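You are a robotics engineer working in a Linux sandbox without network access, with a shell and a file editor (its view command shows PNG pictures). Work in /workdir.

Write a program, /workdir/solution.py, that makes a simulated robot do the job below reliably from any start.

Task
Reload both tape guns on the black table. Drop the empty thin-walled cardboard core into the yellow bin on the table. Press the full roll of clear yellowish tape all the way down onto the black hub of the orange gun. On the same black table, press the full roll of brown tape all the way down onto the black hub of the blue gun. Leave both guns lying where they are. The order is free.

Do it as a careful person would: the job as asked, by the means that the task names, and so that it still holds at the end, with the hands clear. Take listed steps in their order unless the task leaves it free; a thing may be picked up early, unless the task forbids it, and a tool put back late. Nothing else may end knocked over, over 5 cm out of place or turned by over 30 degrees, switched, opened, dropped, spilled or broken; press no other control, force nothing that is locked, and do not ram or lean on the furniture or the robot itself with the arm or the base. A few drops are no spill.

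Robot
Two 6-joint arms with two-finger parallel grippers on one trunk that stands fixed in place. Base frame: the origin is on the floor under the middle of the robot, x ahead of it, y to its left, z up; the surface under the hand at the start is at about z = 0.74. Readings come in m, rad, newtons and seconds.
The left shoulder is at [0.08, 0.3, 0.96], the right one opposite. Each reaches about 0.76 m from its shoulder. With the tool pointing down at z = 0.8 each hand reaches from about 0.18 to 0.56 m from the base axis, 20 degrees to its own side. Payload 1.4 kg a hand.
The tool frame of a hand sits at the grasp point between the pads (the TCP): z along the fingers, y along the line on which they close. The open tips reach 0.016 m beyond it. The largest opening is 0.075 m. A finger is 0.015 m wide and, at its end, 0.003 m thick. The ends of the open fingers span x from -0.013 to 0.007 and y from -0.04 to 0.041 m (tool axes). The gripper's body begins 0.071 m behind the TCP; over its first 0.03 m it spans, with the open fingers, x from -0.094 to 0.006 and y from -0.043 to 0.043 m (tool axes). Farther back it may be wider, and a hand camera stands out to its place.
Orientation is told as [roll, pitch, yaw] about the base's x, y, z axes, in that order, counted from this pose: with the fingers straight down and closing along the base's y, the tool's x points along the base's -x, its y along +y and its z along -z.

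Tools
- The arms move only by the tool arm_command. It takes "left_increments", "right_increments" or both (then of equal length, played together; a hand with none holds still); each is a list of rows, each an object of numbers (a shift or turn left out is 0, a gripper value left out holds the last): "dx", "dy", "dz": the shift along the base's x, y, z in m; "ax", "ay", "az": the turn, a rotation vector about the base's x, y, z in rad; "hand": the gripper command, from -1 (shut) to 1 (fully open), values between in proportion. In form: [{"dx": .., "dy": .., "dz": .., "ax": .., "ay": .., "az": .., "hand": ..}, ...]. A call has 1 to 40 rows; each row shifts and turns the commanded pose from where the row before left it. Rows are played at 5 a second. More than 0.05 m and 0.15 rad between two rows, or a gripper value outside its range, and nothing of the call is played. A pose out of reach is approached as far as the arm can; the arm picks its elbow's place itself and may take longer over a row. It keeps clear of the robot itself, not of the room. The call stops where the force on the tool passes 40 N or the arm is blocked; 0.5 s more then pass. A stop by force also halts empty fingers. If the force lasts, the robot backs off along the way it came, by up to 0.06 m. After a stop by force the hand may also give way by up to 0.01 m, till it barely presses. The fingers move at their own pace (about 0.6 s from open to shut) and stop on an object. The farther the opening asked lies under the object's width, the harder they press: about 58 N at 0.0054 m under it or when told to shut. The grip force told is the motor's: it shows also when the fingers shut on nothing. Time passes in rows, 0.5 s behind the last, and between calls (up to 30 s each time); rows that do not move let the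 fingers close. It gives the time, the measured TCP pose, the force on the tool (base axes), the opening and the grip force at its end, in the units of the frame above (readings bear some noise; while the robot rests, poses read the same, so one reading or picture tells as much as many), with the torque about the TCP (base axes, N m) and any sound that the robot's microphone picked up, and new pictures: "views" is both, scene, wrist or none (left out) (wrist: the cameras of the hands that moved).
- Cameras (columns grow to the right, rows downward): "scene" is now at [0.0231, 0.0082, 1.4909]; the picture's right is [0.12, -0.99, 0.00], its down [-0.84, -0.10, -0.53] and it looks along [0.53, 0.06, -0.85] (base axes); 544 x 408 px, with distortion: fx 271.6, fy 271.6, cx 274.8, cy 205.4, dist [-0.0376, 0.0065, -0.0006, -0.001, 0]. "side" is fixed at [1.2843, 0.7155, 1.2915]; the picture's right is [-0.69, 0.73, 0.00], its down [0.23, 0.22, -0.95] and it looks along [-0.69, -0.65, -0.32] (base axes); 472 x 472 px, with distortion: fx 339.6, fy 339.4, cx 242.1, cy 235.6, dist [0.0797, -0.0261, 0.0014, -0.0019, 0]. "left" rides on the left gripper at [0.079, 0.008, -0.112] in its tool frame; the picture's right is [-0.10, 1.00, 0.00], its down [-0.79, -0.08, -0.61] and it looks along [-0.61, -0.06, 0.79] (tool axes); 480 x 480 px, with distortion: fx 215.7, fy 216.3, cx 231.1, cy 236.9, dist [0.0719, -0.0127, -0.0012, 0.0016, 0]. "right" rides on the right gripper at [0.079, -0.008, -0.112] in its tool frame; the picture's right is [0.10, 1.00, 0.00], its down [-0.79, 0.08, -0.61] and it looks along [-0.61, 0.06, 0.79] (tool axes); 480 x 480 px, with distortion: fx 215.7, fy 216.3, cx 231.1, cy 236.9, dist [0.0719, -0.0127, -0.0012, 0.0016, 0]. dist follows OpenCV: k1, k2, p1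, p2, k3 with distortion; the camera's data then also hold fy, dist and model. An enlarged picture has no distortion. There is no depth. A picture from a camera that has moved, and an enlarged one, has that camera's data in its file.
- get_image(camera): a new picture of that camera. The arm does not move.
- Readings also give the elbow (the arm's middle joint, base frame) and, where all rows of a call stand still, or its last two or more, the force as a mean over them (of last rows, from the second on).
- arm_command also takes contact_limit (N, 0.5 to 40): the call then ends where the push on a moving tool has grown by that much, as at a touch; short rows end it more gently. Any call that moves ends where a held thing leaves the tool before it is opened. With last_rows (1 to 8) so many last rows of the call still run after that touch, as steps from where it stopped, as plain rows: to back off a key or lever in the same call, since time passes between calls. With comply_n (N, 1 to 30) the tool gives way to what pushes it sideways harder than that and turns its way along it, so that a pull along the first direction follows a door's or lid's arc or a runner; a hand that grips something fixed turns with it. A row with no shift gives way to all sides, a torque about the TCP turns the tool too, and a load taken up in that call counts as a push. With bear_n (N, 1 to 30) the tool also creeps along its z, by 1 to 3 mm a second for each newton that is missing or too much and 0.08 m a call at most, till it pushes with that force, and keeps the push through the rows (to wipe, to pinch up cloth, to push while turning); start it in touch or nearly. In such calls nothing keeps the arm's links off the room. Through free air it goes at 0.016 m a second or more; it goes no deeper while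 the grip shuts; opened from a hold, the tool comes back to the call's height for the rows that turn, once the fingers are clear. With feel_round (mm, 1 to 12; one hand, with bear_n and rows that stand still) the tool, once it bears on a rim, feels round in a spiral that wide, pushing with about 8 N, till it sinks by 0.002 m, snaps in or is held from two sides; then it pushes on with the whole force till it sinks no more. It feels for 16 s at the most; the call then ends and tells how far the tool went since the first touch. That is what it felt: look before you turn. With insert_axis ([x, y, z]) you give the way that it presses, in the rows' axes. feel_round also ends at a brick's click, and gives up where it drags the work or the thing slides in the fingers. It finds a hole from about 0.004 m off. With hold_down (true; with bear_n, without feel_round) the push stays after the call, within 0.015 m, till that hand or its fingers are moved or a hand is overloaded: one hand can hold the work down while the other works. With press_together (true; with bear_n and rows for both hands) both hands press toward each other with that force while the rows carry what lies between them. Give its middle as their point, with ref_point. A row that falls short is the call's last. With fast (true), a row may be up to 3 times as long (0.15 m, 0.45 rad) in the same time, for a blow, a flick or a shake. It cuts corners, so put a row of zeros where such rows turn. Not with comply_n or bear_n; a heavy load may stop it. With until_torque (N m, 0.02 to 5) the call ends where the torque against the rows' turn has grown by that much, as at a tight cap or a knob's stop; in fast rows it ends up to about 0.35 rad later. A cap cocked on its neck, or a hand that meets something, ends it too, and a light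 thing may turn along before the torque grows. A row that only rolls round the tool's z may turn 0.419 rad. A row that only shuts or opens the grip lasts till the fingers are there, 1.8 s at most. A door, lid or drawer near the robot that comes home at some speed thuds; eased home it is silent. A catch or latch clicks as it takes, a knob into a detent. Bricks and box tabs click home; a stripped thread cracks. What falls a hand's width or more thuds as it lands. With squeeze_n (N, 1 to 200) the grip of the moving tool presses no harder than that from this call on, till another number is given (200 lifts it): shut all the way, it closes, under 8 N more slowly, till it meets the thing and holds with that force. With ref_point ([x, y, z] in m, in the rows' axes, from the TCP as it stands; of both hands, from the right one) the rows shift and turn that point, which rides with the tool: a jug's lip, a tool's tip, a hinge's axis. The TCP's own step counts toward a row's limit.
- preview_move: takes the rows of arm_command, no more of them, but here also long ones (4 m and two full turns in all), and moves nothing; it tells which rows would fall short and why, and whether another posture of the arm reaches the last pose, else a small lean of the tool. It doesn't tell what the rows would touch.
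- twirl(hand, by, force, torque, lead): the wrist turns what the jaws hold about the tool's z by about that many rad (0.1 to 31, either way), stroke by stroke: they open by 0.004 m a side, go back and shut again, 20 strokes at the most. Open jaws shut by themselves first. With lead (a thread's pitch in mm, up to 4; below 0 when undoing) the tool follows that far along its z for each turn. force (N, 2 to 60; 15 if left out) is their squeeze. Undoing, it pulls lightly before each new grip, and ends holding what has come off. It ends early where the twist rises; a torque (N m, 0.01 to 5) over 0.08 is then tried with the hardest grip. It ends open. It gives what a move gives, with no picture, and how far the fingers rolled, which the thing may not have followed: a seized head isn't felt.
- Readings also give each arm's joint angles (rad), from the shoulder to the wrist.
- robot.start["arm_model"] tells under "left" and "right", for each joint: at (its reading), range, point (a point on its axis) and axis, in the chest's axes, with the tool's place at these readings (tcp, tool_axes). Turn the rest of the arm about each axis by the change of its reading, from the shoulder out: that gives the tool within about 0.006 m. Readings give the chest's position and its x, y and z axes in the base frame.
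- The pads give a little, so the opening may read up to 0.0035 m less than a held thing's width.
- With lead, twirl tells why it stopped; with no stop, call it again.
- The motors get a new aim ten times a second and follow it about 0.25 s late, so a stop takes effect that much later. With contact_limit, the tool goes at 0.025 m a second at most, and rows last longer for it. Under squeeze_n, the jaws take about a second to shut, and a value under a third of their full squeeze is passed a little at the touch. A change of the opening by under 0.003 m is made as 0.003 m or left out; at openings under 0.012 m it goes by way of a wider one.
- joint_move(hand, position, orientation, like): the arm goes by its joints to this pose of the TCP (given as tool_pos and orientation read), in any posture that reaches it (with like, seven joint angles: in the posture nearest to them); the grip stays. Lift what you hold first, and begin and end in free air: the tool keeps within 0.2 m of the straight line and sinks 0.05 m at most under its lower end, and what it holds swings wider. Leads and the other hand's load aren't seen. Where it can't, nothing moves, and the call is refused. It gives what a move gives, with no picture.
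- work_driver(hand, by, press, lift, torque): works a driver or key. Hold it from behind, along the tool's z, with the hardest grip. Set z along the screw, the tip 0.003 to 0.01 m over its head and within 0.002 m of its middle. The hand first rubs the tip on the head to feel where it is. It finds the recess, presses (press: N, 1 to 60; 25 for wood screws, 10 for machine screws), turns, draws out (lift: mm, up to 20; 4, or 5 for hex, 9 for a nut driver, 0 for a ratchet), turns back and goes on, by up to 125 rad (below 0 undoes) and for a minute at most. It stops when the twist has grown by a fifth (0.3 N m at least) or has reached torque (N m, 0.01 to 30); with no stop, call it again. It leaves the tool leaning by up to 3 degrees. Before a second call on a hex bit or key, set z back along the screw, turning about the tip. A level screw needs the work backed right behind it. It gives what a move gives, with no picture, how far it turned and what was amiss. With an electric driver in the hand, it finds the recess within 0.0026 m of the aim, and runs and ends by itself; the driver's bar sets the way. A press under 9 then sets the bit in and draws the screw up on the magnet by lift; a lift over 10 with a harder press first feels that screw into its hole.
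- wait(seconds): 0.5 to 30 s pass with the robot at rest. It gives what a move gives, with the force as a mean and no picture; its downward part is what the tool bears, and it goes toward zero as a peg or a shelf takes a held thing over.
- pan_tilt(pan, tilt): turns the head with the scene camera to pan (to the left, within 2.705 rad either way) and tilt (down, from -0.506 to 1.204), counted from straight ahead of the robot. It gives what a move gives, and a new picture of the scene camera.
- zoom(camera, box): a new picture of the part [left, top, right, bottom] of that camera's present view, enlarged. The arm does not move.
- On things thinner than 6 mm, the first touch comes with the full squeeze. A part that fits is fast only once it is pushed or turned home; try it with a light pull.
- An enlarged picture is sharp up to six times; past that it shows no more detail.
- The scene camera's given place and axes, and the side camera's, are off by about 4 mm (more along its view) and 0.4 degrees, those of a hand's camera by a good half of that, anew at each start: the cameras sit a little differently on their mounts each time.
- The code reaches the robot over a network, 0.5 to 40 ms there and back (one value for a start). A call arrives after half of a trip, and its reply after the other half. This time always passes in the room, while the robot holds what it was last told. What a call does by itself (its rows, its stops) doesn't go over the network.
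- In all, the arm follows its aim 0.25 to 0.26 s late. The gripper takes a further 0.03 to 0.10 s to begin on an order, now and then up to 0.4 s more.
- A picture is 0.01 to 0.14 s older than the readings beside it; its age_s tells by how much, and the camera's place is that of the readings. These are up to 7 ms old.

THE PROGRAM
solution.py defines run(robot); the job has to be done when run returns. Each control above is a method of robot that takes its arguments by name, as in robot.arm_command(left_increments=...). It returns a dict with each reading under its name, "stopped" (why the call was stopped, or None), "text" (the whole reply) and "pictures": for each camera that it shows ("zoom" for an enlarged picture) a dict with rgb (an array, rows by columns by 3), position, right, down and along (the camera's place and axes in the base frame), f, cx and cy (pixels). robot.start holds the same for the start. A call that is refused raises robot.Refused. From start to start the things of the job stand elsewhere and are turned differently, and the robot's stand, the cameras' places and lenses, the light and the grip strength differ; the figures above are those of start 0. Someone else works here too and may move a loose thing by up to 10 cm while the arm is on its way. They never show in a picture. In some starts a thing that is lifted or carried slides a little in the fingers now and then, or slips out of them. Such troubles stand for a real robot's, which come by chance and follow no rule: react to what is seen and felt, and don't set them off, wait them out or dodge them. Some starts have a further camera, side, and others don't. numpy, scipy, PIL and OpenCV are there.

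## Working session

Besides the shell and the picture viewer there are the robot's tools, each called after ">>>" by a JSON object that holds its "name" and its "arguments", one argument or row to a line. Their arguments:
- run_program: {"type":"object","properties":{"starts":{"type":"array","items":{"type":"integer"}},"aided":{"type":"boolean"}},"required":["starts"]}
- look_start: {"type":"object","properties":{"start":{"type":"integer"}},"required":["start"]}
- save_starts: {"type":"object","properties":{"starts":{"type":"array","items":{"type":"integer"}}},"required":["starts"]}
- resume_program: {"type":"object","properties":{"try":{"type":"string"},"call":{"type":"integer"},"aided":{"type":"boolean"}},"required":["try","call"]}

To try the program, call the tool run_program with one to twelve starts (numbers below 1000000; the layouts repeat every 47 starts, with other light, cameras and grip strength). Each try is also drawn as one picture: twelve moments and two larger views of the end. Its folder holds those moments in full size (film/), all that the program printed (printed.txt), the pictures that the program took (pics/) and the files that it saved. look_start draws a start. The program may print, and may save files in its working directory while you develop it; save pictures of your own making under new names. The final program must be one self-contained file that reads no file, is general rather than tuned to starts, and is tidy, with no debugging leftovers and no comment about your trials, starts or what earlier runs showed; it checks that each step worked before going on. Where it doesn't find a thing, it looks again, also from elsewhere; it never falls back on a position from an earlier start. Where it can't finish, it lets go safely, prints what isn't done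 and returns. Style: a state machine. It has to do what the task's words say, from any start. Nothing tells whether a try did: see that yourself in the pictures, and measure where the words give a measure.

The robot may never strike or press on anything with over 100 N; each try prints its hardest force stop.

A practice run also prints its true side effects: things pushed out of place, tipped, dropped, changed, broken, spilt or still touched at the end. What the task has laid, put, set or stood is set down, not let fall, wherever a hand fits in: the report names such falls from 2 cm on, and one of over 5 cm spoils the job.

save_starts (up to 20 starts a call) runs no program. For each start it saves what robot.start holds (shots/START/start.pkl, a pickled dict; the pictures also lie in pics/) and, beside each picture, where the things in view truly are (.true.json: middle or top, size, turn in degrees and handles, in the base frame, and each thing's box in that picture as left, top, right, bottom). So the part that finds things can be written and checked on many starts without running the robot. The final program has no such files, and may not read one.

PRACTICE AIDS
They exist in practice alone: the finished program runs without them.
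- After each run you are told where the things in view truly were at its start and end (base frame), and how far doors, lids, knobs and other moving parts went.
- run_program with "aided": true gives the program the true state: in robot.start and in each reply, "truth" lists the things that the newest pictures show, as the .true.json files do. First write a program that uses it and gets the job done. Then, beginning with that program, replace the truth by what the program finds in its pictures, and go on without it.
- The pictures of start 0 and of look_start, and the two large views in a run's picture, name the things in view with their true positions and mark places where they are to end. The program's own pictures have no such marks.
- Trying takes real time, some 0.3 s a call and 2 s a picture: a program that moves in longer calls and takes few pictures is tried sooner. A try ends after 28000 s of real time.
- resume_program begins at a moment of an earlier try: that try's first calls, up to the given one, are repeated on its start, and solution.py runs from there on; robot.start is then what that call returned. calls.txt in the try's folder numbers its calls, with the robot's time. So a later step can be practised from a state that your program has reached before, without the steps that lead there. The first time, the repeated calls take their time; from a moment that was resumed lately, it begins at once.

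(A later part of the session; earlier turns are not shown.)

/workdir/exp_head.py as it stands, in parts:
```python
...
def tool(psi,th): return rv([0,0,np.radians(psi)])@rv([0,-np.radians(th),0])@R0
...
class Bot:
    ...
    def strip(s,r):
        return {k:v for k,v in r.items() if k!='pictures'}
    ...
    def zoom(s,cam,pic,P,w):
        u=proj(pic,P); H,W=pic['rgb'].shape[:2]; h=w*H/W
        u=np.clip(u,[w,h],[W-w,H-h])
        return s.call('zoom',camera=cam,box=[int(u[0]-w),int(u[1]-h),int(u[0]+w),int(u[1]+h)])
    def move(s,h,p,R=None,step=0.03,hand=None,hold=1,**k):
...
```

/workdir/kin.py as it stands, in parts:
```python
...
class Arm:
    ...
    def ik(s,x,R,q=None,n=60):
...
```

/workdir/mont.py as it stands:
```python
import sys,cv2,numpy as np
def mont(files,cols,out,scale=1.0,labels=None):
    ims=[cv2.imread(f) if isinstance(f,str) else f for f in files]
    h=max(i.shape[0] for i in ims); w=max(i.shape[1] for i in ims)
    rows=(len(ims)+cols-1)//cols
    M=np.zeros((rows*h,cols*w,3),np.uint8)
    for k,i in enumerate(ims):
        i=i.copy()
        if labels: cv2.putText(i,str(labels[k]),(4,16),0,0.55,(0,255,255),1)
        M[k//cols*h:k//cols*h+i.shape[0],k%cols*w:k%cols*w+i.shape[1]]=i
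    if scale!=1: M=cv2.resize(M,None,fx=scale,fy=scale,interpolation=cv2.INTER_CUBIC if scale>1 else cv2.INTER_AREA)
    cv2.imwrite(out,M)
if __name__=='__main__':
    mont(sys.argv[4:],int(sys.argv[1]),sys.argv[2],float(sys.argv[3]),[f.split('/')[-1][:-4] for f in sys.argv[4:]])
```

>>> {"name": "run_program", "arguments": {
  "starts": [0]
}}

```text
start 0: the program ran to its end; ended at 37 s after 25 calls; force stops 0; side effects: none; picture: runs/005_start0/film.png
truly, at the start (base frame, m): empty tape core middle [0.326, -0.071, 0.776], turned 119.0 degrees; parts bin middle [0.828, -0.247, 0.802], turned 33.0 degrees; clear tape roll middle [0.357, -0.237, 0.776], turned -28.0 degrees; orange tape gun hub top [0.447, 0.022, 0.746], turned -90.0 degrees; brown tape stock roll middle [0.294, 0.394, 0.776], turned 152.0 degrees; blue tape gun hub top [0.51, 0.27, 0.747], turned -90.0 degrees; blue gun brake knob middle [0.51, 0.27, 0.823], turned to 0.0 degrees (shut 0.0, open 180.0); blue gun hub middle [0.51, 0.27, 0.777], turned to -0.1 degrees (shut 0.0, open 360.0); blue gun hub spring middle [0.528, 0.301, 0.778], slid to -0.0 (shut 0.0, open 0.004); blue gun wiper middle [0.509, 0.152, 0.782], turned to -0.0 degrees (shut -20.0, open 50.0); orange gun wiper middle [0.446, -0.096, 0.782], turned to 0.0 degrees (shut -20.0, open 50.0); blue gun roller middle [0.574, 0.172, 0.782], turned to 1.9 degrees (shut 0.0, open 360.0); blue gun tape guide middle [0.601, 0.19, 0.786], turned to -0.2 degrees (shut 0.0, open 38.0); blue tape gun middle [0.6, 0.232, 0.782], turned -90.0 degrees; orange gun roller middle [0.511, -0.076, 0.782], turned to -0.0 degrees (shut 0.0, open 360.0); orange gun hub spring middle [0.465, 0.053, 0.778], slid to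 -0.0 (shut 0.0, open 0.004)
truly, at the end (base frame, m): empty tape core middle [0.326, -0.071, 0.776], turned 119.0 degrees; parts bin middle [0.828, -0.247, 0.802], turned 33.0 degrees; clear tape roll middle [0.357, -0.237, 0.776], turned -28.0 degrees; orange tape gun hub top [0.447, 0.022, 0.746], turned -90.0 degrees; brown tape stock roll middle [0.294, 0.394, 0.776], turned 152.0 degrees; blue tape gun hub top [0.51, 0.27, 0.747], turned -90.0 degrees; sixth clear tape length middle [0.357, -0.18, 0.776], turned to 0.0 degrees (shut 0.0, open 140.0); fifth clear tape length middle [0.378, -0.184, 0.776], turned to -0.0 degrees (shut 0.0, open 140.0); seventh clear tape length middle [0.336, -0.184, 0.776], turned to 0.0 degrees (shut 0.0, open 140.0); fourth clear tape length middle [0.396, -0.195, 0.776], turned to 0.0 degrees (shut 0.0, open 140.0); eighth clear tape length middle [0.318, -0.195, 0.776], turned to 0.0 degrees (shut 0.0, open 140.0); third clear tape length middle [0.409, -0.212, 0.776], turned to 0.0 degrees (shut 0.0, open 140.0); clear tape end middle [0.305, -0.212, 0.776], turned to 0.0 degrees (shut 0.0, open 140.0); second clear tape length middle [0.414, -0.233, 0.776], turned to -0.0 degrees (shut 0.0, open 140.0); orange gun wiper middle [0.446, -0.096, 0.782], turned to 0.0 degrees (shut -20.0, open 50.0); first clear tape length middle [0.412, -0.254, 0.776], turned to -0.0 degrees (shut 0.0, open 140.0)
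truly, parts that move: blue gun brake knob turns from 0 (shut) to 180 (open) degrees: 0 at the start, 0 to 0 on the way, 0 at the end; blue gun hub turns from 0 (shut) to 360 (open) degrees: -0.1 at the start, -0.1 to -0.1 on the way, -0.1 at the end; blue gun hub spring slides from 0 (shut) to 4 (open) mm: -0 at the start, -0 to -0 on the way, -0 at the end; blue gun wiper turns from -20 (shut) to 50 (open) degrees: -0 at the start, -0 to -0 on the way, -0 at the end; orange gun wiper turns from -20 (shut) to 50 (open) degrees: 0 at the start, 0 to 0 on the way, 0 at the end; blue gun roller turns from 0 (shut) to 360 (open) degrees: 1.9 at the start, 1.9 to 1.9 on the way, 1.9 at the end; blue gun tape guide turns from 0 (shut) to 38 (open) degrees: -0.2 at the start, -0.2 to -0.2 on the way, -0.2 at the end; orange gun roller turns from 0 (shut) to 360 (open) degrees: -0 at the start, -0 to -0 on the way, -0 at the end
-0.8   0.06] F [-4.6, -1.4, -1.4] T [0.05, -0.04, -0.04] gap 0.0751 0.0 None
6 right cmd [ 0.36 -0.16  0.9 ] err mm [-0.6 -2.  -1.3] deg [-0.17  0.29  0.29] F [6.5, 1.4, 0.6] T [-0.04, 0.04, 0.04] gap 0.0751 0.1 None
7 right cmd [ 0.36 -0.2   0.9 ] err mm [-0.2 -0.6 -1.4] deg [-0.29  0.4   0.12] F [4.1, 2.7, 1.2] T [-0.01, 0.06, -0.01] gap 0.0751 0.0 None
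8 right cmd [ 0.36 -0.16  0.9 ] err mm [ 0.8 -3.7  3.1] deg [ 0.17 -0.57  0.23] F [-4.0, -1.5, -1.5] T [-0.02, -0.02, 0.03] gap 0.0751 0.1 None
9 right cmd [ 0.36 -0.12  0.9 ] err mm [ 0.2 -2.2  3.5] deg [ 0.29 -0.57  0.23] F [-3.5, -3.2, -1.1] T [-0.03, -0.02, 0.01] gap 0.0751 0.1 None
10 right cmd [ 0.36 -0.16  0.9 ] err mm [-1.8  1.9 -1.5] deg [-0.29  0.52  0.  ] F [2.5, 1.9, 0.4] T [-0.04, 0.02, -0.01] gap 0.0751 0.2 None
11 right cmd [ 0.36 -0.16  0.9 ] err mm [-2.3 -0.5 -0.1] deg [-0.09  0.15 -0.49] F [-1.6, -1.5, -1.3] T [0.02, -0.02, -0.05] gap 0.0751 0.0 None
12 right cmd [ 0.36 -0.16  0.9 ] err mm [-0.6  0.6 -1.5] deg [-0.17  0.4   0.63] F [-1.2, 1.0, -0.8] T [0.01, -0.01, 0.04] gap 0.0751 0.0 None
13 right cmd [ 0.36 -0.16  0.9 ] err mm [-1.2  0.4 -3.2] deg [-0.24  0.73  0.61] F [4.5, 1.9, -0.1] T [-0.02, 0.02, 0.05] gap 0.0751 0.0 None
14 right cmd [ 0.36 -0.16  0.9 ] err mm [-0.5 -1.1  0.3] deg [ 0.11 -0.29 -0.4 ] F [-2.6, -2.1, -0.4] T [-0.04, 0.01, -0.02] gap 0.0751 0.0 None
15 right cmd [ 0.36 -0.16  0.96] err mm [-0.3 -1.8 -8.6] deg [-0.28  0.63 -0.28] F [1.3, -0.1, -1.6] T [0.02, -0.03, -0.02] gap 0.0751 0.1 None
16 right cmd [ 0.36 -0.16  0.9 ] err mm [5.9 0.5 4.1] deg [ 0.4  -1.03 -0.28] F [0.2, -0.6, 1.3] T [0.01, 0.01, 0.01] gap 0.0751 0.1 None
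17 right cmd [ 0.33 -0.16  0.9 ] err mm [ 3.2 -0.5 -1.6] deg [-0.    0.75  0.29] F [3.5, 1.9, 0.8] T [0.02, 0.06, 0.0] gap 0.0751 0.1 None
18 right cmd [ 0.28 -0.16  0.9 ] err mm [ 0.9 -1.8 -0.3] deg [-0.19  0.51  0.39] F [2.5, 1.1, 1.0] T [-0.04, 0.09, 0.04] gap 0.0751 0.0 None
20 right cmd [ 0.33 -0.12  0.9 ] err mm [-1.4 -1.1  1.5] deg [-0.01 -0.63  0.01] F [-2.9, -1.2, -1.4] T [-0.01, -0.03, -0.02] gap 0.0751 0.1 None
21 right cmd [ 0.36 -0.15  0.9 ] err mm [-1.8 -1.3  1.1] deg [ 0.52 -0.23 -0.22] F [-3.5, -2.6, -1.3] T [0.08, -0.03, -0.02] gap 0.0751 0.0 None
23 right cmd [ 0.36 -0.2   0.9 ] err mm [-0.7 -0.2 -2.7] deg [-0.1   0.74  0.41] F [2.3, 1.9, 0.4] T [0.02, 0.05, 0.05] gap 0.0751 0.2 None
25 right cmd [ 0.36 -0.16  0.9 ] err mm [-0.9 -2.6  1.4] deg [ 0.17 -0.29 -0.52] F [-3.6, -2.4, -0.4] T [0.0, -0.06, -0.01] gap 0.0751 0.1 None
```

```bash
cd /workdir/runs/005_start0; ls . pics | head -80 | tr '\n' ' '; head -6 printed.txt; cd pics; python3 /workdir/mont.py 3 /workdir/v/a.png 1 004_right.png 018_right.png 021_right.png *zoom.png
```

```text
.: calls.txt film film.png log.pkl pics printed.txt solution.py  pics: 000_left.json 000_left.png 000_right.json 000_right.png 000_scene.json 000_scene.png 000_side.json 000_side.png 004_right.json 004_right.png 006_right.json 006_right.png 007_right.json 007_right.png 008_right.json 008_right.png 009_right.json 009_right.png 010_right.json 010_right.png 012_right.json 012_right.png 013_right.json 013_right.png 014_right.json 014_right.png 015_right.json 015_right.png 017_right.json 017_right.png 018_right.json 018_right.png 019_right.json 019_right.png 020_right.json 020_right.png 022_right.json 022_right.png 023_zoom.json 023_zoom.png 024_right.json 024_right.png 025_right.json 025_right.png 027_zoom.json 027_zoom.png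 028_right.json 028_right.png 030_zoom.json 030_zoom.png 031_right.json 031_right.png 1 left cmd [0.3  0.5  0.95] err mm [ 1.2 -1.2 -4.8] deg [0.12 0.8  0.11] F [-0.5, -0.3, -1.8] T [0.08, 0.0, 0.05] gap 0.0751 0.1 None
2 right cmd [ 0.3981 -0.2995  0.8845] err mm [0.  0.2 0. ] deg [-0.   -0.    0.11] F [-0.4, -0.5, -0.2] T [-0.01, 0.0, -0.01] gap 0.0751 0.0 None
3 right cmd [ 0.3981 -0.2995  0.8845] err mm [0.  0.2 0. ] deg [-0.   -0.    0.11] F [-0.4, -0.1, -0.6] T [0.0, 0.03, -0.01] gap 0.0751 0.1 None
4 right cmd [ 0.36 -0.16  0.9 ] err mm [ 0.  -1.1  1. ] deg [-0.11  0.11  0.29] F [-1.8, -0.4, -1.0] T [0.02, -0.01, 0.04] gap 0.0751 0.1 None
5 right cmd [ 0.42 -0.16  0.9 ] err mm [-0.2 -0.1  4.6] deg [ 0.17 -0.8   0.06] F [-4.6, -1.4, -1.4] T [0.05, -0.04, -0.04] gap 0.0751 0.0 None
6 right cmd [ 0.36 -0.16  0.9 ] err mm [-0.6 -2.  -1.3] deg [-0.17  0.29  0.29] F [6.5, 1.4, 0.6] T [-0.04, 0.04, 0.04] gap 0.0751 0.1 None[ WARN:0@0.028] global loadsave.cpp:275 findDecoder imread_('021_right.png'): can't open/read file: check file path/integrity
Traceback (most recent call last):
  File "/workdir/mont.py", line 14, in <module>
    mont(sys.argv[4:],int(sys.argv[1]),sys.argv[2],float(sys.argv[3]),[f.split('/')[-1][:-4] for f in sys.argv[4:]])
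    ~~~~^^^^^^^^^^^^^^^^^^^^^^^^^^^^^^^^^^^^^^^^^^^^^^^^^^^^^^^^^^^^^^^^^^^^^^^^^^^^^^^^^^^^^^^^^^^^^^^^^^^^^^^^^^^^
  File "/workdir/mont.py", line 4, in mont
    h=max(i.shape[0] for i in ims); w=max(i.shape[1] for i in ims)
  File "/workdir/mont.py", line 4, in <genexpr>
    h=max(i.shape[0] for i in ims); w=max(i.shape[1] for i in ims)
          ^^^^^^^
AttributeError: 'NoneType' object has no attribute 'shape'
```

View /workdir/v/a.png

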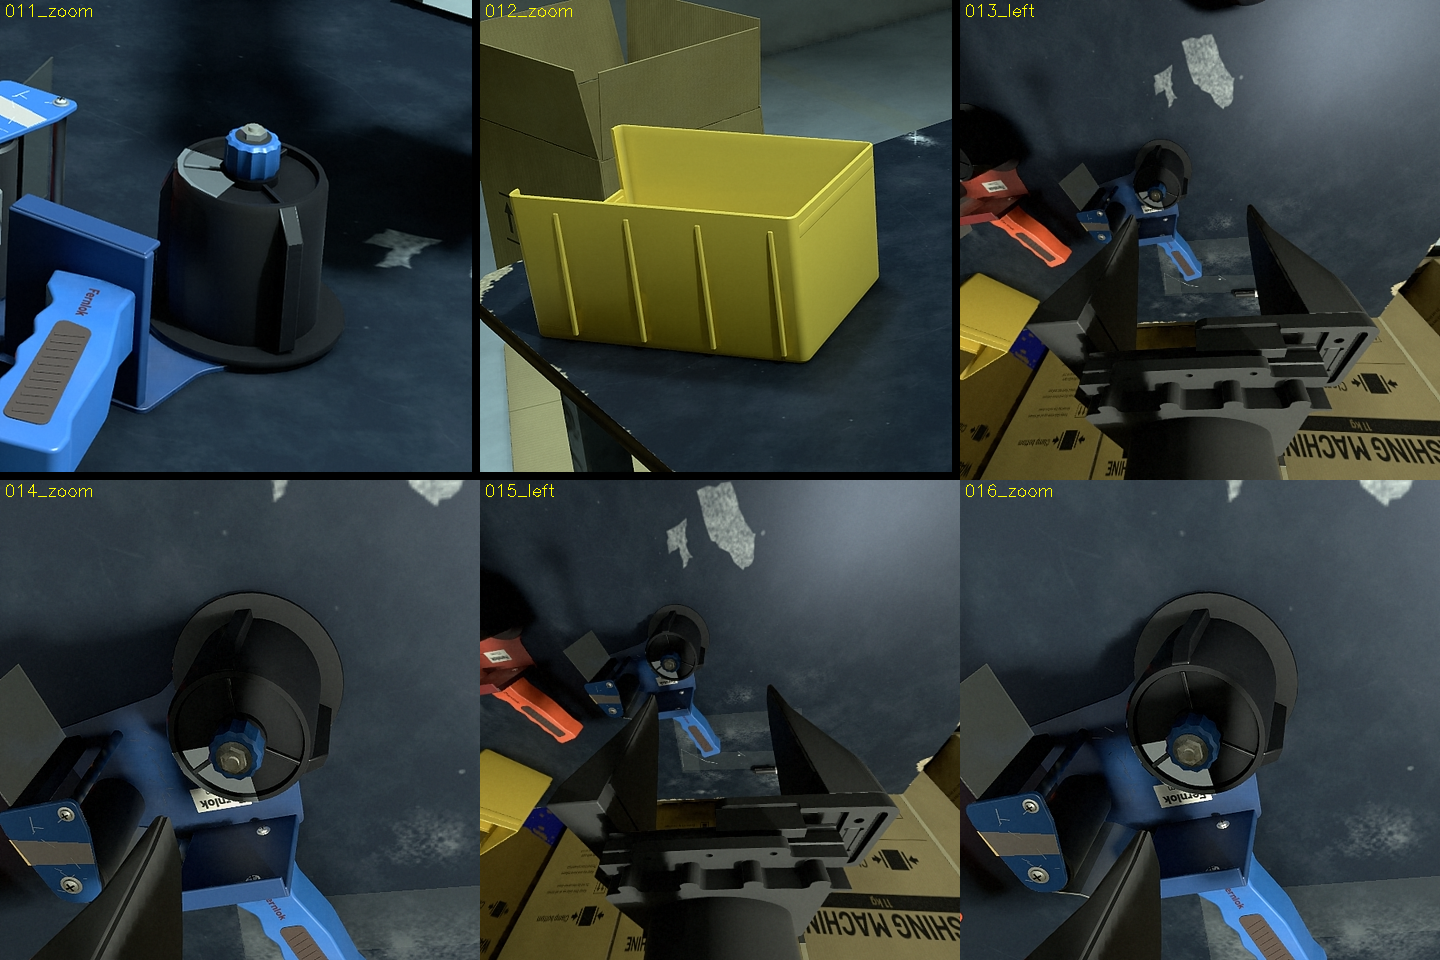

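```bash
cd /workdir/runs/005_start0/pics; python3 /workdir/mont.py 3 /workdir/v/b.png 1 004_right.png 022_right.png 025_right.png *zoom.png; cat ../calls.txt | tr '\n' ';'
```

```text
1 2.4 s arm_command;2 3.3 s arm_command;3 4.2 s arm_command;4 5.9 s arm_command;5 7.0 s arm_command;6 8.1 s arm_command;7 9.2 s arm_command;8 10.4 s arm_command;9 11.5 s arm_command;10 12.6 s arm_command;11 14.3 s arm_command;12 16.1 s arm_command;13 17.8 s arm_command;14 19.5 s arm_command;15 20.6 s arm_command;16 21.8 s arm_command;17 23.1 s arm_command;18 24.4 s arm_command;19 24.4 s zoom;20 26.7 s arm_command;21 28.9 s arm_command;22 28.9 s zoom;23 34.0 s arm_command;24 34.0 s zoom;25 36.5 s arm_command;
```

View /workdir/v/b.png

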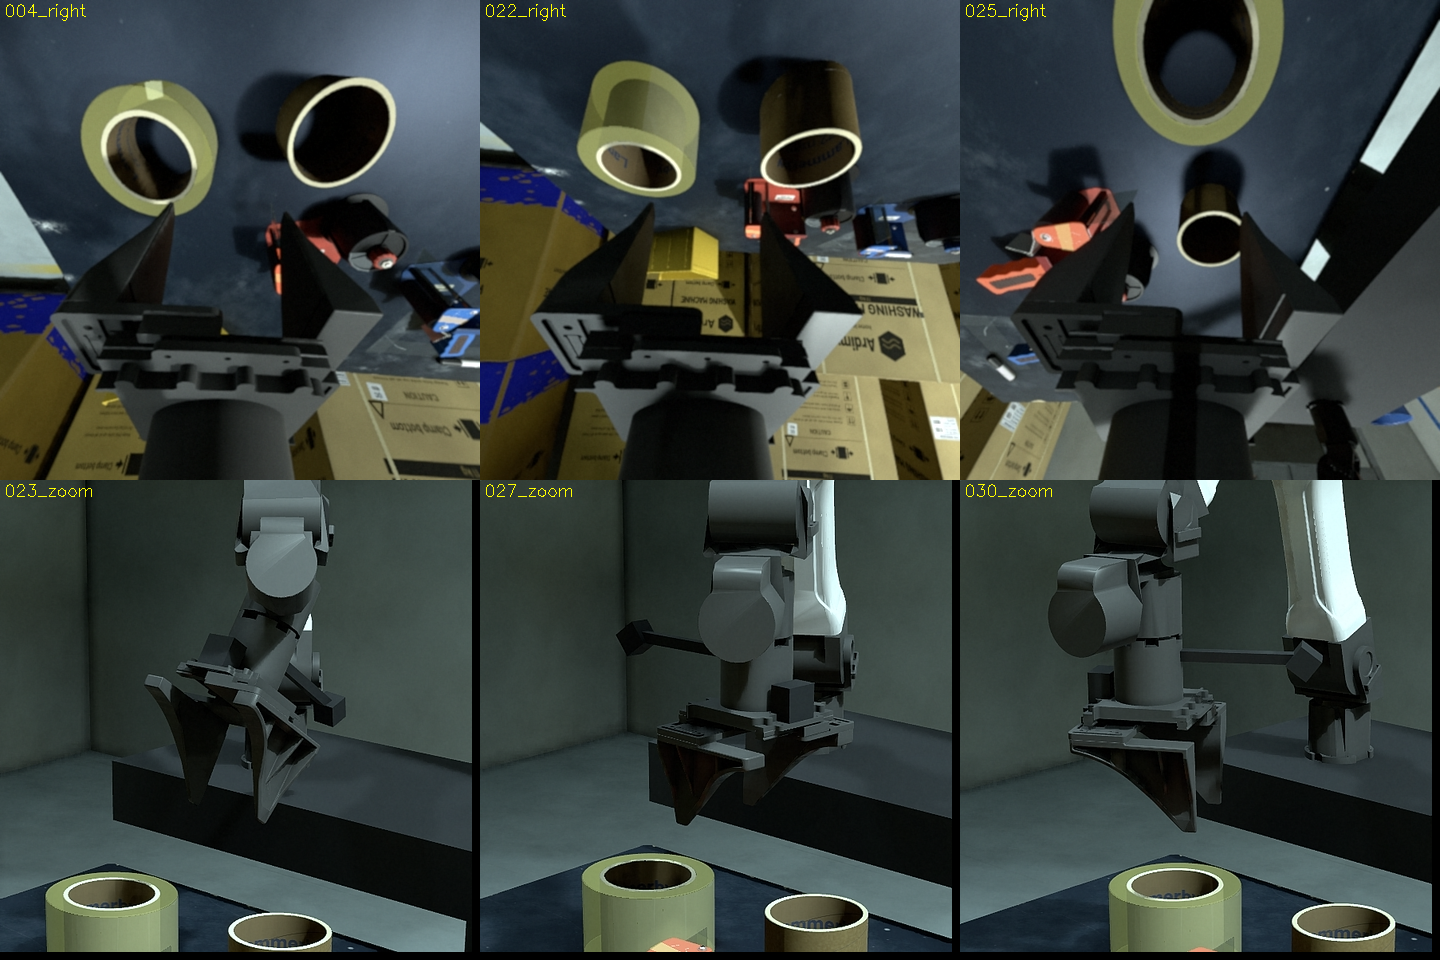

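```bash
cd /workdir; cat > dev.py <<'E'
import numpy as np, cv2, json, pickle, glob
from scipy.spatial.transform import Rotation as Rot
from scipy.optimize import least_squares
from scipy.ndimage import map_coordinates, gaussian_filter1d
R0=np.diag([-1.,1,-1])
def rv(v): return Rot.from_rotvec(v).as_matrix()
def loadpic(f):
    f=f[:-4] if f.endswith('.png') else f
    d=json.load(open(f+'.json'))
    for k in ('position','right','down','along','dist'):
        if k in d: d[k]=np.array(d[k],float)
    d['rgb']=cv2.imread(f+'.png')[:,:,::-1].copy()
    return d
def truth(s):
    T={}
    for f in glob.glob(f'/workdir/shots/{s%47}/pics/*.true.json'):
        for t in json.load(open(f))['things']: T[t['name']]=t
    return T
class Cam:
    def __init__(s,d):
        s.rgb=d['rgb']; s.p=np.array(d['position'],float); s.R=Rot.from_matrix(np.array([d['right'],d['down'],d['along']]).T).as_matrix()
        s.f=np.array([d['f'],d.get('fy',d['f'])]); s.c=np.array([d['cx'],d['cy']]); s.k=np.array(d.get('dist',np.zeros(5)),float)
    def proj(s,P,p=None,R=None):
        q=(np.asarray(P,float)-(s.p if p is None else p))@(s.R if R is None else R)
        x=q[...,0]/q[...,2];y=q[...,1]/q[...,2];r=x*x+y*y;k=s.k
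        g=1+r*(k[0]+r*(k[1]+r*k[4]))
        return np.stack([x*g+2*k[2]*x*y+k[3]*(r+2*x*x),y*g+k[2]*(r+2*y*y)+2*k[3]*x*y],-1)*s.f+s.c
def circle(c,r,n=90):
    a=np.arange(n)*2*np.pi/n
    return np.asarray(c)+r*np.stack([np.cos(a),np.sin(a),0*a],1)
E
cat > cal.py <<'E'
from dev import *
import sys
def campose(cam,centres,show=None):
    g=cam.rgb.astype(np.float32).min(2)
    p,R=cam.p.copy(),cam.R.copy()
    gb=cv2.GaussianBlur(g,(0,0),1.5)-cv2.GaussianBlur(g,(0,0),5)
    P=np.concatenate([circle(c,0.040) for c in centres])
    # coarse: shift search
    u=cam.proj(P); best=None
    H,W=g.shape
    for dx in range(-30,31,2):
        for dy in range(-30,31,2):
            v=map_coordinates(gb,[u[:,1]+dy,u[:,0]+dx],order=1).mean()
            if best is None or v>best[0]: best=(v,dx,dy)
    tgt=u+best[1:]
    def pose(x): return cam.p+x[:3],rv(x[3:])@cam.R
    x=least_squares(lambda x:np.r_[(cam.proj(P,*pose(x))-tgt).ravel(),x[:3]*3000,x[3:]*100],np.zeros(6)).x
    for rng in (9,6,4,3):
        p,R=pose(x); obs=[]
        for c in centres:
            m=cam.proj(circle(c,0.040),p,R); t=np.roll(m,-1,0)-np.roll(m,1,0); n=np.stack([t[:,1],-t[:,0]],1); n/=np.linalg.norm(n,axis=1)[:,None]
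            o=cam.proj(circle(c,0.042),p,R)-cam.proj(circle(c,0.038),p,R); w=(o*n).sum(1); n*=np.sign(w)[:,None]; w=abs(w)
            s=np.arange(-rng,rng+.01,.25)
            def prof(off):
                q=m[:,None]+n[:,None]*(s[None,:,None]+off[:,None,None]); return map_coordinates(g,[q[...,1],q[...,0]],order=1)
            a=prof(-w/2+.7)-prof(-w/2-.7); b=prof(w/2-.7)-prof(w/2+.7)
            sc=np.sqrt(np.maximum(a,0)*np.maximum(b,0))
            k=sc.argmax(1); ok=(sc.max(1)>12)&(k>0)&(k<len(s)-1)
            obs.append((circle(c,0.040)[ok],(m+n*s[k][:,None])[ok],n[ok]))
        Q,U,N=[np.concatenate(z) for z in zip(*obs)]
        f=least_squares(lambda x:np.r_[((cam.proj(Q,*pose(x))-U)*N).sum(1),x[:3]*10,x[3:]*1],x,loss='cauchy',f_scale=rng/8)
        x=f.x
    return x,np.median(abs(f.fun)),len(Q)
if __name__=='__main__':
    run=sys.argv[1]; T=truth(int(run.split('start')[1].strip('/')))
    cs=[np.array(T[n]['centre'][:2]+[0.812]) for n in ('empty tape core','clear tape roll')]
    log=pickle.load(open(run+'/log.pkl','rb'))
    for f in sorted(glob.glob(run+'/pics/*_right.png'))[1:]:
        cam=Cam(loadpic(f))
        L=min(log,key=lambda l:np.linalg.norm(np.array(l[2]['right_tool_pos'])+Rot.from_euler('xyz',l[2]['right_orientation']).as_matrix()@R0@[0.079,-0.008,-0.112]-cam.p) if 'right_tool_pos' in l[2] else 9)[2]
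        tcp=np.array(L['right_tool_pos']); Rt=Rot.from_euler('xyz',L['right_orientation']).as_matrix()@R0
        x,res,n=campose(cam,cs)
        dt=cam.p+x[:3]+rv(x[3:])@(tcp-cam.p)-tcp
        print(f[-13:-10],np.round(tcp,3),np.round(L['right_orientation'],1),'dcam',np.round(x[:3]*1e3,1),'dtcp',np.round(dt*1e3,1),'rot',np.round(np.degrees(x[3:]),2),'in tool',np.round(np.degrees(x[3:]@Rt),2),'%.2f'%res,n)
E
python3 cal.py runs/005_start0
```

```text
004 [ 0.36  -0.161  0.9  ] [ 0. -0. -0.] dcam [0.5 5.7 3.3] dtcp [0.6 1.7 3.2] rot [-0.72  0.05 -1.89] in tool [0.73 0.04 1.89] 0.14 180
006 [ 0.42  -0.16   0.905] [ 0. -0.  0.] dcam [-2.   4.6  2.9] dtcp [-1.3  2.   3.3] rot [-0.16 -0.3  -1.57] in tool [ 0.18 -0.3   1.57] 0.05 140
007 [ 0.359 -0.162  0.899] [-0.  0.  0.] dcam [0.6 5.2 3.3] dtcp [0.3 0.9 2.9] rot [-0.8   0.23 -1.96] in tool [0.79 0.24 1.97] 0.22 179
008 [ 0.36  -0.201  0.899] [-0.  0.  0.] dcam [0.6 5.1 3.9] dtcp [0.  1.9 3.4] rot [-0.49  0.37 -1.68] in tool [0.48 0.38 1.68] 0.03 180
009 [ 0.361 -0.164  0.903] [ 0. -0.  0.] dcam [1.4 5.2 3.7] dtcp [1.  1.1 3.2] rot [-0.71  0.29 -1.97] in tool [0.73 0.29 1.96] 0.22 180
010 [ 0.36  -0.122  0.904] [ 0. -0.  0.] dcam [0.9 5.2 3. ] dtcp [1.  1.  2.8] rot [-0.76  0.06 -1.97] in tool [0.78 0.06 1.96] 0.25 180
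012 [ 0.358 -0.158  0.898] [-0.  0.  0.] dcam [-0.2  6.6  3.2] dtcp [-0.4  2.6  2.9] rot [-0.84  0.17 -1.74] in tool [0.82 0.18 1.75] 0.02 180
013 [ 0.358 -0.16   0.9  ] [0.  0.  0.5] dcam [-2.2  4.5  4.2] dtcp [-0.9  0.6  3.4] rot [-0.76  0.19 -2.09] in tool [0.56 0.54 2.09] 0.05 173
014 [ 0.359 -0.159  0.898] [-0.  0.  0.] dcam [-0.   6.3  3.2] dtcp [-0.1  2.6  2.9] rot [-0.75  0.13 -1.64] in tool [0.74 0.14 1.65] 0.24 180
015 [ 0.359 -0.16   0.897] [-0.   0.  -0.5] dcam [2.1 6.1 2.6] dtcp [0.9 2.5 3. ] rot [-0.86  0.11 -1.54] in tool [ 0.79 -0.31  1.55] 0.22 162
017 [ 0.36  -0.161  0.9  ] [ 0. -0. -0.] dcam [0.5 5.4 3.7] dtcp [0.5 1.  3.5] rot [-0.77  0.11 -2.04] in tool [0.78 0.1  2.04] 0.03 180
018 [ 0.36  -0.162  0.951] [-0.  0. -0.] dcam [1.4 6.1 3.2] dtcp [1.1 2.1 2.8] rot [-0.72  0.25 -1.9 ] in tool [0.7  0.25 1.91] 0.04 180
019 [ 0.366 -0.16   0.904] [ 0. -0. -0.] dcam [0.3 5.7 4. ] dtcp [0.1 1.8 3.6] rot [-0.71  0.21 -1.83] in tool [0.75 0.19 1.82] 0.03 180
020 [ 0.333 -0.16   0.898] [ 0.  -0.3  0. ] dcam [-1.3  5.1  3. ] dtcp [-1.3  1.   2.7] rot [-0.07  0.15 -2.02] in tool [0.73 0.15 1.88] 0.21 180
022 [ 0.281 -0.162  0.9  ] [-0.  -0.6  0. ] dcam [-1.5  4.1  2.5] dtcp [-1.3  0.5  2.4] rot [ 0.46  0.07 -1.75] in tool [0.61 0.07 1.7 ] 0.01 180
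024 [ 0.329 -0.121  0.902] [-0.  -0.4  0.9] dcam [-5.7  2.3  5.1] dtcp [-3.6 -0.7  3.4] rot [-0.54  0.66 -1.9 ] in tool [0.51 0.85 1.83] 0.21 135
025 [ 0.358 -0.151  0.901] [-0.  -0.   1.6] dcam [-5.2 -1.   5. ] dtcp [-2.8 -2.2  4. ] rot [-0.72  0.05 -1.8 ] in tool [-0.03  0.72  1.8 ] 0.04 139
028 [ 0.359 -0.2    0.897] [-0.  0. -1.] dcam [4.5 0.2 4.7] dtcp [ 2.2 -0.3  4.1] rot [ 0.27  0.36 -1.33] in tool [0.16 0.43 1.33] 0.19 118
031 [ 0.359 -0.163  0.901] [ 0. -0. -0.] dcam [0.5 5.6 3.4] dtcp [0.7 1.3 3.3] rot [-0.76 -0.02 -2.  ] in tool [ 0.77 -0.04  2.  ] 0.15 180
```

```bash
cd /workdir; cat > jerr.py <<'E'
from kin import *
import sys
log=pickle.load(open(sys.argv[1]+'/log.pkl','rb'))
h=sys.argv[2]
A=Arm(log[0][2]['arm_model'][h],log[0][2]['chest position'])
p=np.array(log[0][2][h+'_tool_pos']);R=Rot.from_euler('xyz',log[0][2][h+'_orientation']).as_matrix()@R0
qp=A.at
np.set_printoptions(suppress=True,linewidth=200)
for i,(n,k,r) in enumerate(log[1:],1):
    if h+'_increments' not in k: continue
    for row in k[h+'_increments']:
        p=p+[row.get(a,0) for a in ('dx','dy','dz')]; R=rv([row.get(a,0) for a in ('ax','ay','az')])@R
    q=np.array(r[h+'_joint angles'])[[0,1,3,4,5,6]]
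    qc,ok=A.ik(p,R,q)
    print(i,'dq',np.round((qc-qp)*1e3).astype(int),'  read-cmd',np.round((q-qc)*1e3,0), r['stopped'] or '')
    qp=qc
E
python3 jerr.py runs/005_start0 right
```

```text
2 dq [ 0  1 -2  2  1  2]   read-cmd [-0. -1.  2. -2.  0. -2.] 
3 dq [0 0 0 0 0 0]   read-cmd [-0. -1.  2. -2.  0. -2.] 
4 dq [381 -53  14  42  -7 389]   read-cmd [-1. -1. -2.  5.  2. -6.] 
5 dq [ -53  222 -341  119    0  -53]   read-cmd [  1. -19.   9.  -6.   2.  -1.] 
6 dq [  53 -222  341 -119    0   53]   read-cmd [-3.  3.  3.  1.  2. -7.] 
7 dq [-104  -49   69  -20    0 -104]   read-cmd [ 0.  7. -3.  4.  2. -2.] 
8 dq [104  49 -69  20   0 104]   read-cmd [-10. -16.   9.  -4.   2. -13.] 
9 dq [ 96  64 -93  30   0  96]   read-cmd [ -4. -17.   9.  -4.   0.  -7.] 
10 dq [-96 -64  93 -30   0 -96]   read-cmd [ 6.  6. -0.  5.  2.  7.] 
11 dq [  60   13  -19    6    0 -463]   read-cmd [ 0. -5. 10. -1.  2.  9.] 
12 dq [-60 -13  19  -6   0 463]   read-cmd [ 3.  8. -4.  5.  0. -7.] 
13 dq [-51 -49  70 -20   0 473]   read-cmd [ 3. 12. -2.  4.  0. -6.] 
14 dq [  51   49  -69   20    0 -473]   read-cmd [ -3. -11.  14.  -9.   0.   7.] 
15 dq [   0  -31 -197  228    0    0]   read-cmd [ -5.   8.  26. -21.   0.   1.] 
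16 dq [   0   30  197 -228    0    0]   read-cmd [ -6.  -1. -18.  -0.   0.  -0.] 
17 dq [ 116 -380  467 -395  165   91]   read-cmd [-11.  20. -15.   4. -12. -13.] 
18 dq [ 214 -339  352 -190  221  143]   read-cmd [-14.   4.  -2.   2. -13. -16.] 
20 dq [-143  405 -420  166 -487 -901]   read-cmd [  2. -15.  13.  -6.   7.  -1.] 
21 dq [   0  263 -325  397  101 -715]   read-cmd [ -3. -15.  17.  -9.  -5.   2.] 
23 dq [-384 -107  142  -35    0 2234]   read-cmd [ 0. 14. -3.  4.  0. -8.] 
25 dq [ 197  159 -216   57    0 -851]   read-cmd [ -8. -15.  16.  -7.  -2.   0.] 
```

```bash
cd /workdir; cat exp_head.py > solution.py; cat >> solution.py <<'E'
def run(robot):
    b=Bot(robot); side=robot.start['pictures']['side']
    T={t['name']:t for t in robot.start['truth']}
    def see(name,P=None,w=40):
        r=b.zoom('side',side,P,w)
        for t in r['truth']:
            T[t['name']]=t
            if t['name'] in (name,'orange tape gun','orange gun hub spring','orange tape gun hub'): print('     ',t['name'],t.get('centre',t.get('top')),t.get('tilt'),t.get('yaw'),t.get('now'))
    b.move('left',(0.3,0.5,0.95))
    name='clear tape roll'; h='right'
    c=np.array(T[name]['centre']); hub=np.array(T['orange tape gun hub']['top'])
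    th=25; s=1
    R=tool(10,th); g=c+[0,0,0.036-0.010]-s*0.048*R[:,1]
    b.move(h,g+[0,0,0.07],R,hand=0.4,views='wrist')
    b.move(h,g+[0,0,0.03],R)
    b.move(h,g,R,step=0.01,views='wrist')
    see(name,c)
    b.move(h,g,R,hand=-1,hold=3,views='wrist')
    see(name,c)
    b.move(h,g+[0,0,0.125],R,views='wrist')
    see(name,c+[0,0,0.125])
    R2=tool(40,th); t=hub+[0,0,0.072-0.010]-s*0.048*R2[:,1]
    b.move(h,t+[0,0,0.12],R2,views='both')
    see(name,hub+[0,0,0.1])
    b.move(h,t+[0,0,0.10],R2,views='both')
    see(name,hub+[0,0,0.1])
    e=np.array(T[name]['centre'])-hub; e[2]=0; print('e',e); t=t-e
    b.move(h,t+[0,0,0.085],R2,step=0.005,views='both')
    see(name,hub+[0,0,0.1])
    e=np.array(T[name]['centre'])-hub; e[2]=0; print('e',e); t=t-e
    for z in (0.07,0.06,0.05,0.04,0.03,0.02,0.01,0.0):
        r=b.move(h,t+[0,0,z],R2,step=0.005,views='wrist' if z in (0.05,0.02) else 'none')
        see(name,hub+[0,0,0.07])
        if r['stopped']: break
E
```

```text
(no output)
```

>>> {"name": "run_program", "arguments": {
  "starts": [0],
  "aided": true
}}

```text
start 0: the program ran to its end; ended at 26 s after 31 calls; force stops 0; side effects: tape gun hub is still touched; new roll is still touched; picture: runs/006_start0/film.png
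truly, at the start (base frame, m): empty tape core middle [0.326, -0.071, 0.776], turned 119.0 degrees; parts bin middle [0.828, -0.247, 0.802], turned 33.0 degrees; clear tape roll middle [0.357, -0.237, 0.776], turned -28.0 degrees; orange tape gun hub top [0.447, 0.022, 0.746], turned -90.0 degrees; brown tape stock roll middle [0.294, 0.394, 0.776], turned 152.0 degrees; blue tape gun hub top [0.51, 0.27, 0.747], turned -90.0 degrees; blue gun brake knob middle [0.51, 0.27, 0.823], turned to 0.0 degrees (shut 0.0, open 180.0); blue gun hub middle [0.51, 0.27, 0.777], turned to -0.1 degrees (shut 0.0, open 360.0); blue gun hub spring middle [0.528, 0.301, 0.778], slid to -0.0 (shut 0.0, open 0.004); blue gun wiper middle [0.509, 0.152, 0.782], turned to -0.0 degrees (shut -20.0, open 50.0); orange gun wiper middle [0.446, -0.096, 0.782], turned to 0.0 degrees (shut -20.0, open 50.0); blue gun roller middle [0.574, 0.172, 0.782], turned to 1.9 degrees (shut 0.0, open 360.0); blue gun tape guide middle [0.601, 0.19, 0.786], turned to -0.2 degrees (shut 0.0, open 38.0); blue tape gun middle [0.6, 0.232, 0.782], turned -90.0 degrees; orange gun roller middle [0.511, -0.076, 0.782], turned to -0.0 degrees (shut 0.0, open 360.0); orange gun hub spring middle [0.465, 0.053, 0.778], slid to -0.0 (shut 0.0, open 0.004)
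truly, at the end (base frame, m): empty tape core middle [0.326, -0.071, 0.776], turned 119.0 degrees; parts bin middle [0.828, -0.247, 0.802], turned 33.0 degrees; clear tape roll middle [0.449, 0.028, 0.794], turned -3.0 degrees; orange tape gun hub top [0.449, 0.027, 0.746], turned -93.0 degrees; brown tape stock roll middle [0.294, 0.394, 0.776], turned 152.0 degrees; blue tape gun hub top [0.51, 0.27, 0.747], turned -90.0 degrees; orange gun brake knob middle [0.449, 0.027, 0.823], turned to 0.0 degrees (shut 0.0, open 180.0); first clear tape length middle [0.506, 0.036, 0.793], turned to -0.0 degrees (shut 0.0, open 140.0); orange gun hub middle [0.449, 0.027, 0.777], turned to -0.2 degrees (shut 0.0, open 360.0); second clear tape length middle [0.499, 0.057, 0.793], turned to 0.0 degrees (shut 0.0, open 140.0); orange gun hub spring middle [0.467, 0.055, 0.778], slid to 0.0027 (shut 0.0, open 0.004); orange gun roller middle [0.508, -0.074, 0.782], turned to -0.0 degrees (shut 0.0, open 360.0); orange gun tape guide middle [0.536, -0.057, 0.786], turned to -0.2 degrees (shut 0.0, open 38.0); third clear tape length middle [0.486, 0.073, 0.793], turned to 0.0 degrees (shut 0.0, open 140.0); orange gun wiper middle [0.442, -0.091, 0.782], turned to 0.0 degrees (shut -20.0, open 50.0); clear tape end middle [0.392, 0.028, 0.796], turned to 0.0 degrees (shut 0.0, open 140.0)
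truly, parts that move: blue gun brake knob turns from 0 (shut) to 180 (open) degrees: 0 at the start, 0 to 0 on the way, 0 at the end; blue gun hub turns from 0 (shut) to 360 (open) degrees: -0.1 at the start, -0.1 to -0.1 on the way, -0.1 at the end; blue gun hub spring slides from 0 (shut) to 4 (open) mm: -0 at the start, -0 to -0 on the way, -0 at the end; blue gun wiper turns from -20 (shut) to 50 (open) degrees: -0 at the start, -0 to -0 on the way, -0 at the end; orange gun wiper turns from -20 (shut) to 50 (open) degrees: 0 at the start, 0 to 0 on the way, 0 at the end; blue gun roller turns from 0 (shut) to 360 (open) degrees: 1.9 at the start, 1.9 to 1.9 on the way, 1.9 at the end; blue gun tape guide turns from 0 (shut) to 38 (open) degrees: -0.2 at the start, -0.2 to -0.2 on the way, -0.2 at the end; orange gun roller turns from 0 (shut) to 360 (open) degrees: -0 at the start, -0 to -0 on the way, -0 at the end
   0.   ]
16 right cmd [ 0.4809 -0.0028  0.878 ] err mm [-3.6 -7.  -7.2] deg [-2.05  1.29  0.18] F [0.3, -0.6, -1.8] T [-0.15, -0.01, 0.02] gap 0.0207 58.1 None
      clear tape roll [0.449, 0.025, 0.838] 3 -3.0 None
      orange tape gun hub [0.447, 0.022, 0.746] None -90.0 None
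18 right cmd [ 0.4809 -0.0028  0.868 ] err mm [-4.4 -8.2 -0.2] deg [-2.14  1.07  0.09] F [0.1, -0.2, 2.4] T [-0.09, 0.15, 0.07] gap 0.0207 58.5 None
      clear tape roll [0.449, 0.024, 0.836] 3 -3.0 None
      orange tape gun hub [0.447, 0.022, 0.746] None -90.0 None
20 right cmd [ 0.4809 -0.0028  0.858 ] err mm [-4.6 -8.2  9.1] deg [-1.91  0.88  0.11] F [3.2, 2.7, 5.6] T [-0.13, 0.29, 0.09] gap 0.0207 58.0 None
      clear tape roll [0.448, 0.024, 0.835] 2 -3.0 None
      orange tape gun hub [0.447, 0.022, 0.746] None -90.0 None
22 right cmd [ 0.4809 -0.0028  0.848 ] err mm [-4.6 -8.3  0.3] deg [-1.87  0.92  0.13] F [-3.8, -2.7, 0.3] T [-0.11, 0.0, 0.02] gap 0.0207 57.7 None
      clear tape roll [0.448, 0.024, 0.816] 3 -3.0 None
      orange tape gun hub [0.447, 0.023, 0.746] None -90.0 None
      orange gun hub spring [0.465, 0.051, 0.778] None None 0.0024
24 right cmd [ 0.4809 -0.0028  0.838 ] err mm [-4.7 -8.1  4.1] deg [-1.91  1.04  0.16] F [-0.9, -1.6, 2.8] T [-0.09, 0.04, 0.04] gap 0.0207 57.9 None
      clear tape roll [0.448, 0.024, 0.81] 3 -3.0 None
      orange tape gun hub [0.447, 0.023, 0.746] None -91.0 None
      orange gun hub spring [0.465, 0.051, 0.778] None None 0.0027
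26 right cmd [ 0.4809 -0.0028  0.828 ] err mm [-4.9 -7.4  1.6] deg [-1.75  1.1   0.23] F [-0.3, -1.2, 1.5] T [-0.04, 0.02, 0.04] gap 0.0207 58.4 None
      clear tape roll [0.448, 0.025, 0.798] 3 -3.0 None
      orange tape gun hub [0.448, 0.024, 0.746] None -91.0 None
      orange gun hub spring [0.465, 0.051, 0.778] None None 0.0032
28 right cmd [ 0.4809 -0.0028  0.818 ] err mm [-4.  -5.8  8.2] deg [-1.37  1.05  0.34] F [-0.9, -1.9, 2.7] T [-0.03, 0.07, 0.07] gap 0.0207 58.4 None
      clear tape roll [0.449, 0.027, 0.795] 2 -3.0 None
      orange tape gun hub [0.448, 0.026, 0.746] None -92.0 None
      orange gun hub spring [0.466, 0.053, 0.778] None None 0.0031
30 right cmd [ 0.4809 -0.0028  0.808 ] err mm [-3.3 -4.6 17. ] deg [-0.99  0.76  0.39] F [0.8, -0.9, 6.7] T [-0.05, 0.13, 0.08] gap 0.0207 58.3 None
      clear tape roll [0.449, 0.028, 0.794] 2 -3.0 None
      orange tape gun hub [0.449, 0.027, 0.746] None -93.0 None
      orange gun hub spring [0.467, 0.055, 0.778] None None 0.0027
```

```bash
cd /workdir/runs/006_start0; head -32 printed.txt | cut -c1-200; ls pics/*.png | tr '\n' ' '
```

```text
1 left cmd [0.3  0.5  0.95] err mm [ 1.2 -1.2 -4.8] deg [0.12 0.8  0.11] F [-0.5, -0.3, -1.8] T [0.08, 0.0, 0.05] gap 0.0751 0.1 None
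2 right cmd [ 0.3653 -0.2843  0.872 ] err mm [ 1.2 -1.4 -0.3] deg [-0.29  0.43 -0.3 ] F [4.7, 0.4, -0.8] T [-0.03, 0.04, -0.06] gap 0.053 0.0 None
3 right cmd [ 0.3653 -0.2843  0.832 ] err mm [ 2.7 -1.6  4.1] deg [-0.19 -0.42 -0.1 ] F [0.9, -0.6, 2.2] T [-0.02, 0.05, -0.02] gap 0.053 0.1 None
4 right cmd [ 0.3653 -0.2843  0.802 ] err mm [ 1.1 -1.4  4.8] deg [-0.2  -0.36 -0.04] F [0.1, -0.5, 2.1] T [-0.03, 0.07, 0.0] gap 0.053 0.0 None
      clear tape roll [0.357, -0.237, 0.776] 0 -28.0 None
      orange tape gun hub [0.447, 0.022, 0.746] None -90.0 None
6 right cmd [ 0.3653 -0.2843  0.802 ] err mm [ 0.9 -1.1  3.7] deg [-0.19 -0.42 -0.1 ] F [0.6, 0.1, 0.3] T [-0.1, 0.24, -0.01] gap 0.0207 58.6 None
      clear tape roll [0.363, -0.238, 0.777] 1 -33.0 None
      orange tape gun hub [0.447, 0.022, 0.746] None -90.0 None
8 right cmd [ 0.3653 -0.2843  0.927 ] err mm [ -9.2  -2.9 -11.8] deg [-0.76  2.79 -0.03] F [-0.9, 0.1, -7.9] T [-0.09, -0.13, 0.04] gap 0.0207 57.9 None
      clear tape roll [0.35, -0.24, 0.885] 3 -33.0 None
      orange tape gun hub [0.447, 0.022, 0.746] None -90.0 None
10 right cmd [ 0.4779 -0.0148  0.928 ] err mm [ -4.5 -11.9  -8.3] deg [-2.02  0.95 -0.48] F [-5.9, -3.8, -5.0] T [-0.14, -0.17, -0.05] gap 0.0207 58.2 None
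      clear tape roll [0.446, 0.009, 0.887] 3 -4.0 None
      orange tape gun hub [0.447, 0.022, 0.746] None -90.0 None
12 right cmd [ 0.4779 -0.0148  0.908 ] err mm [ -4.3 -11.2  -3.2] deg [-2.02  1.02 -0.52] F [1.0, -0.2, -1.7] T [-0.17, -0.06, -0.06] gap 0.0207 57.9 None
      clear tape roll [0.446, 0.01, 0.872] 3 -4.0 None
      orange tape gun hub [0.447, 0.022, 0.746] None -90.0 None
e [-0.001 -0.012  0.   ]
14 right cmd [ 0.4789 -0.0028  0.893 ] err mm [ -5.6 -10.2 -12.6] deg [-2.31  1.75  0.12] F [-9.5, -7.1, -5.2] T [-0.12, -0.11, 0.0] gap 0.0207 58.1 None
      clear tape roll [0.445, 0.022, 0.848] 3 -3.0 None
      orange tape gun hub [0.447, 0.022, 0.747] None -90.0 None
e [-0.002  0.     0.   ]
16 right cmd [ 0.4809 -0.0028  0.878 ] err mm [-3.6 -7.  -7.2] deg [-2.05  1.29  0.18] F [0.3, -0.6, -1.8] T [-0.15, -0.01, 0.02] gap 0.0207 58.1 None
      clear tape roll [0.449, 0.025, 0.838] 3 -3.0 None
      orange tape gun hub [0.447, 0.022, 0.746] None -90.0 None
18 right cmd [ 0.4809 -0.0028  0.868 ] err mm [-4.4 -8.2 -0.2] deg [-2.14  1.07  0.09] F [0.1, -0.2, 2.4] T [-0.09, 0.15, 0.07] gap 0.0207 58.5 None
      clear tape roll [0.449, 0.024, 0.836] 3 -3.0 None
      orange tape gun hub [0.447, 0.022, 0.746] None -90.0 None
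20 right cmd [ 0.4809 -0.0028  0.858 ] err mm [-4.6 -8.2  9.1] deg [-1.91  0.88  0.11] F [3.2, 2.7, 5.6] T [-0.13, 0.29, 0.09] gap 0.0207 58.0 None
      clear tape roll [0.448, 0.024, 0.835] 2 -3.0 None
      orange tape gun hub [0.447, 0.022, 0.746] None -90.0 None
pics/000_left.png pics/000_right.png pics/000_scene.png pics/000_side.png pics/002_right.png pics/004_right.png pics/006_zoom.png pics/007_right.png pics/008_zoom.png pics/009_right.png pics/010_zoom.png pics/011_right.png pics/011_scene.png pics/012_zoom.png pics/013_right.png pics/013_scene.png pics/014_zoom.png pics/015_right.png pics/015_scene.png pics/016_zoom.png pics/018_zoom.png pics/020_zoom.png pics/021_right.png pics/022_zoom.png pics/025_zoom.png pics/027_zoom.png pics/028_right.png pics/029_zoom.png pics/031_zoom.png pics/034_zoom.png 
```

```bash
cd /workdir/runs/006_start0/pics; python3 /workdir/mont.py 3 /workdir/v/b.png 1 002_right.png 007_right.png 013_right.png 013_scene.png 014_zoom.png 034_zoom.png
```

```text
(no output)
```

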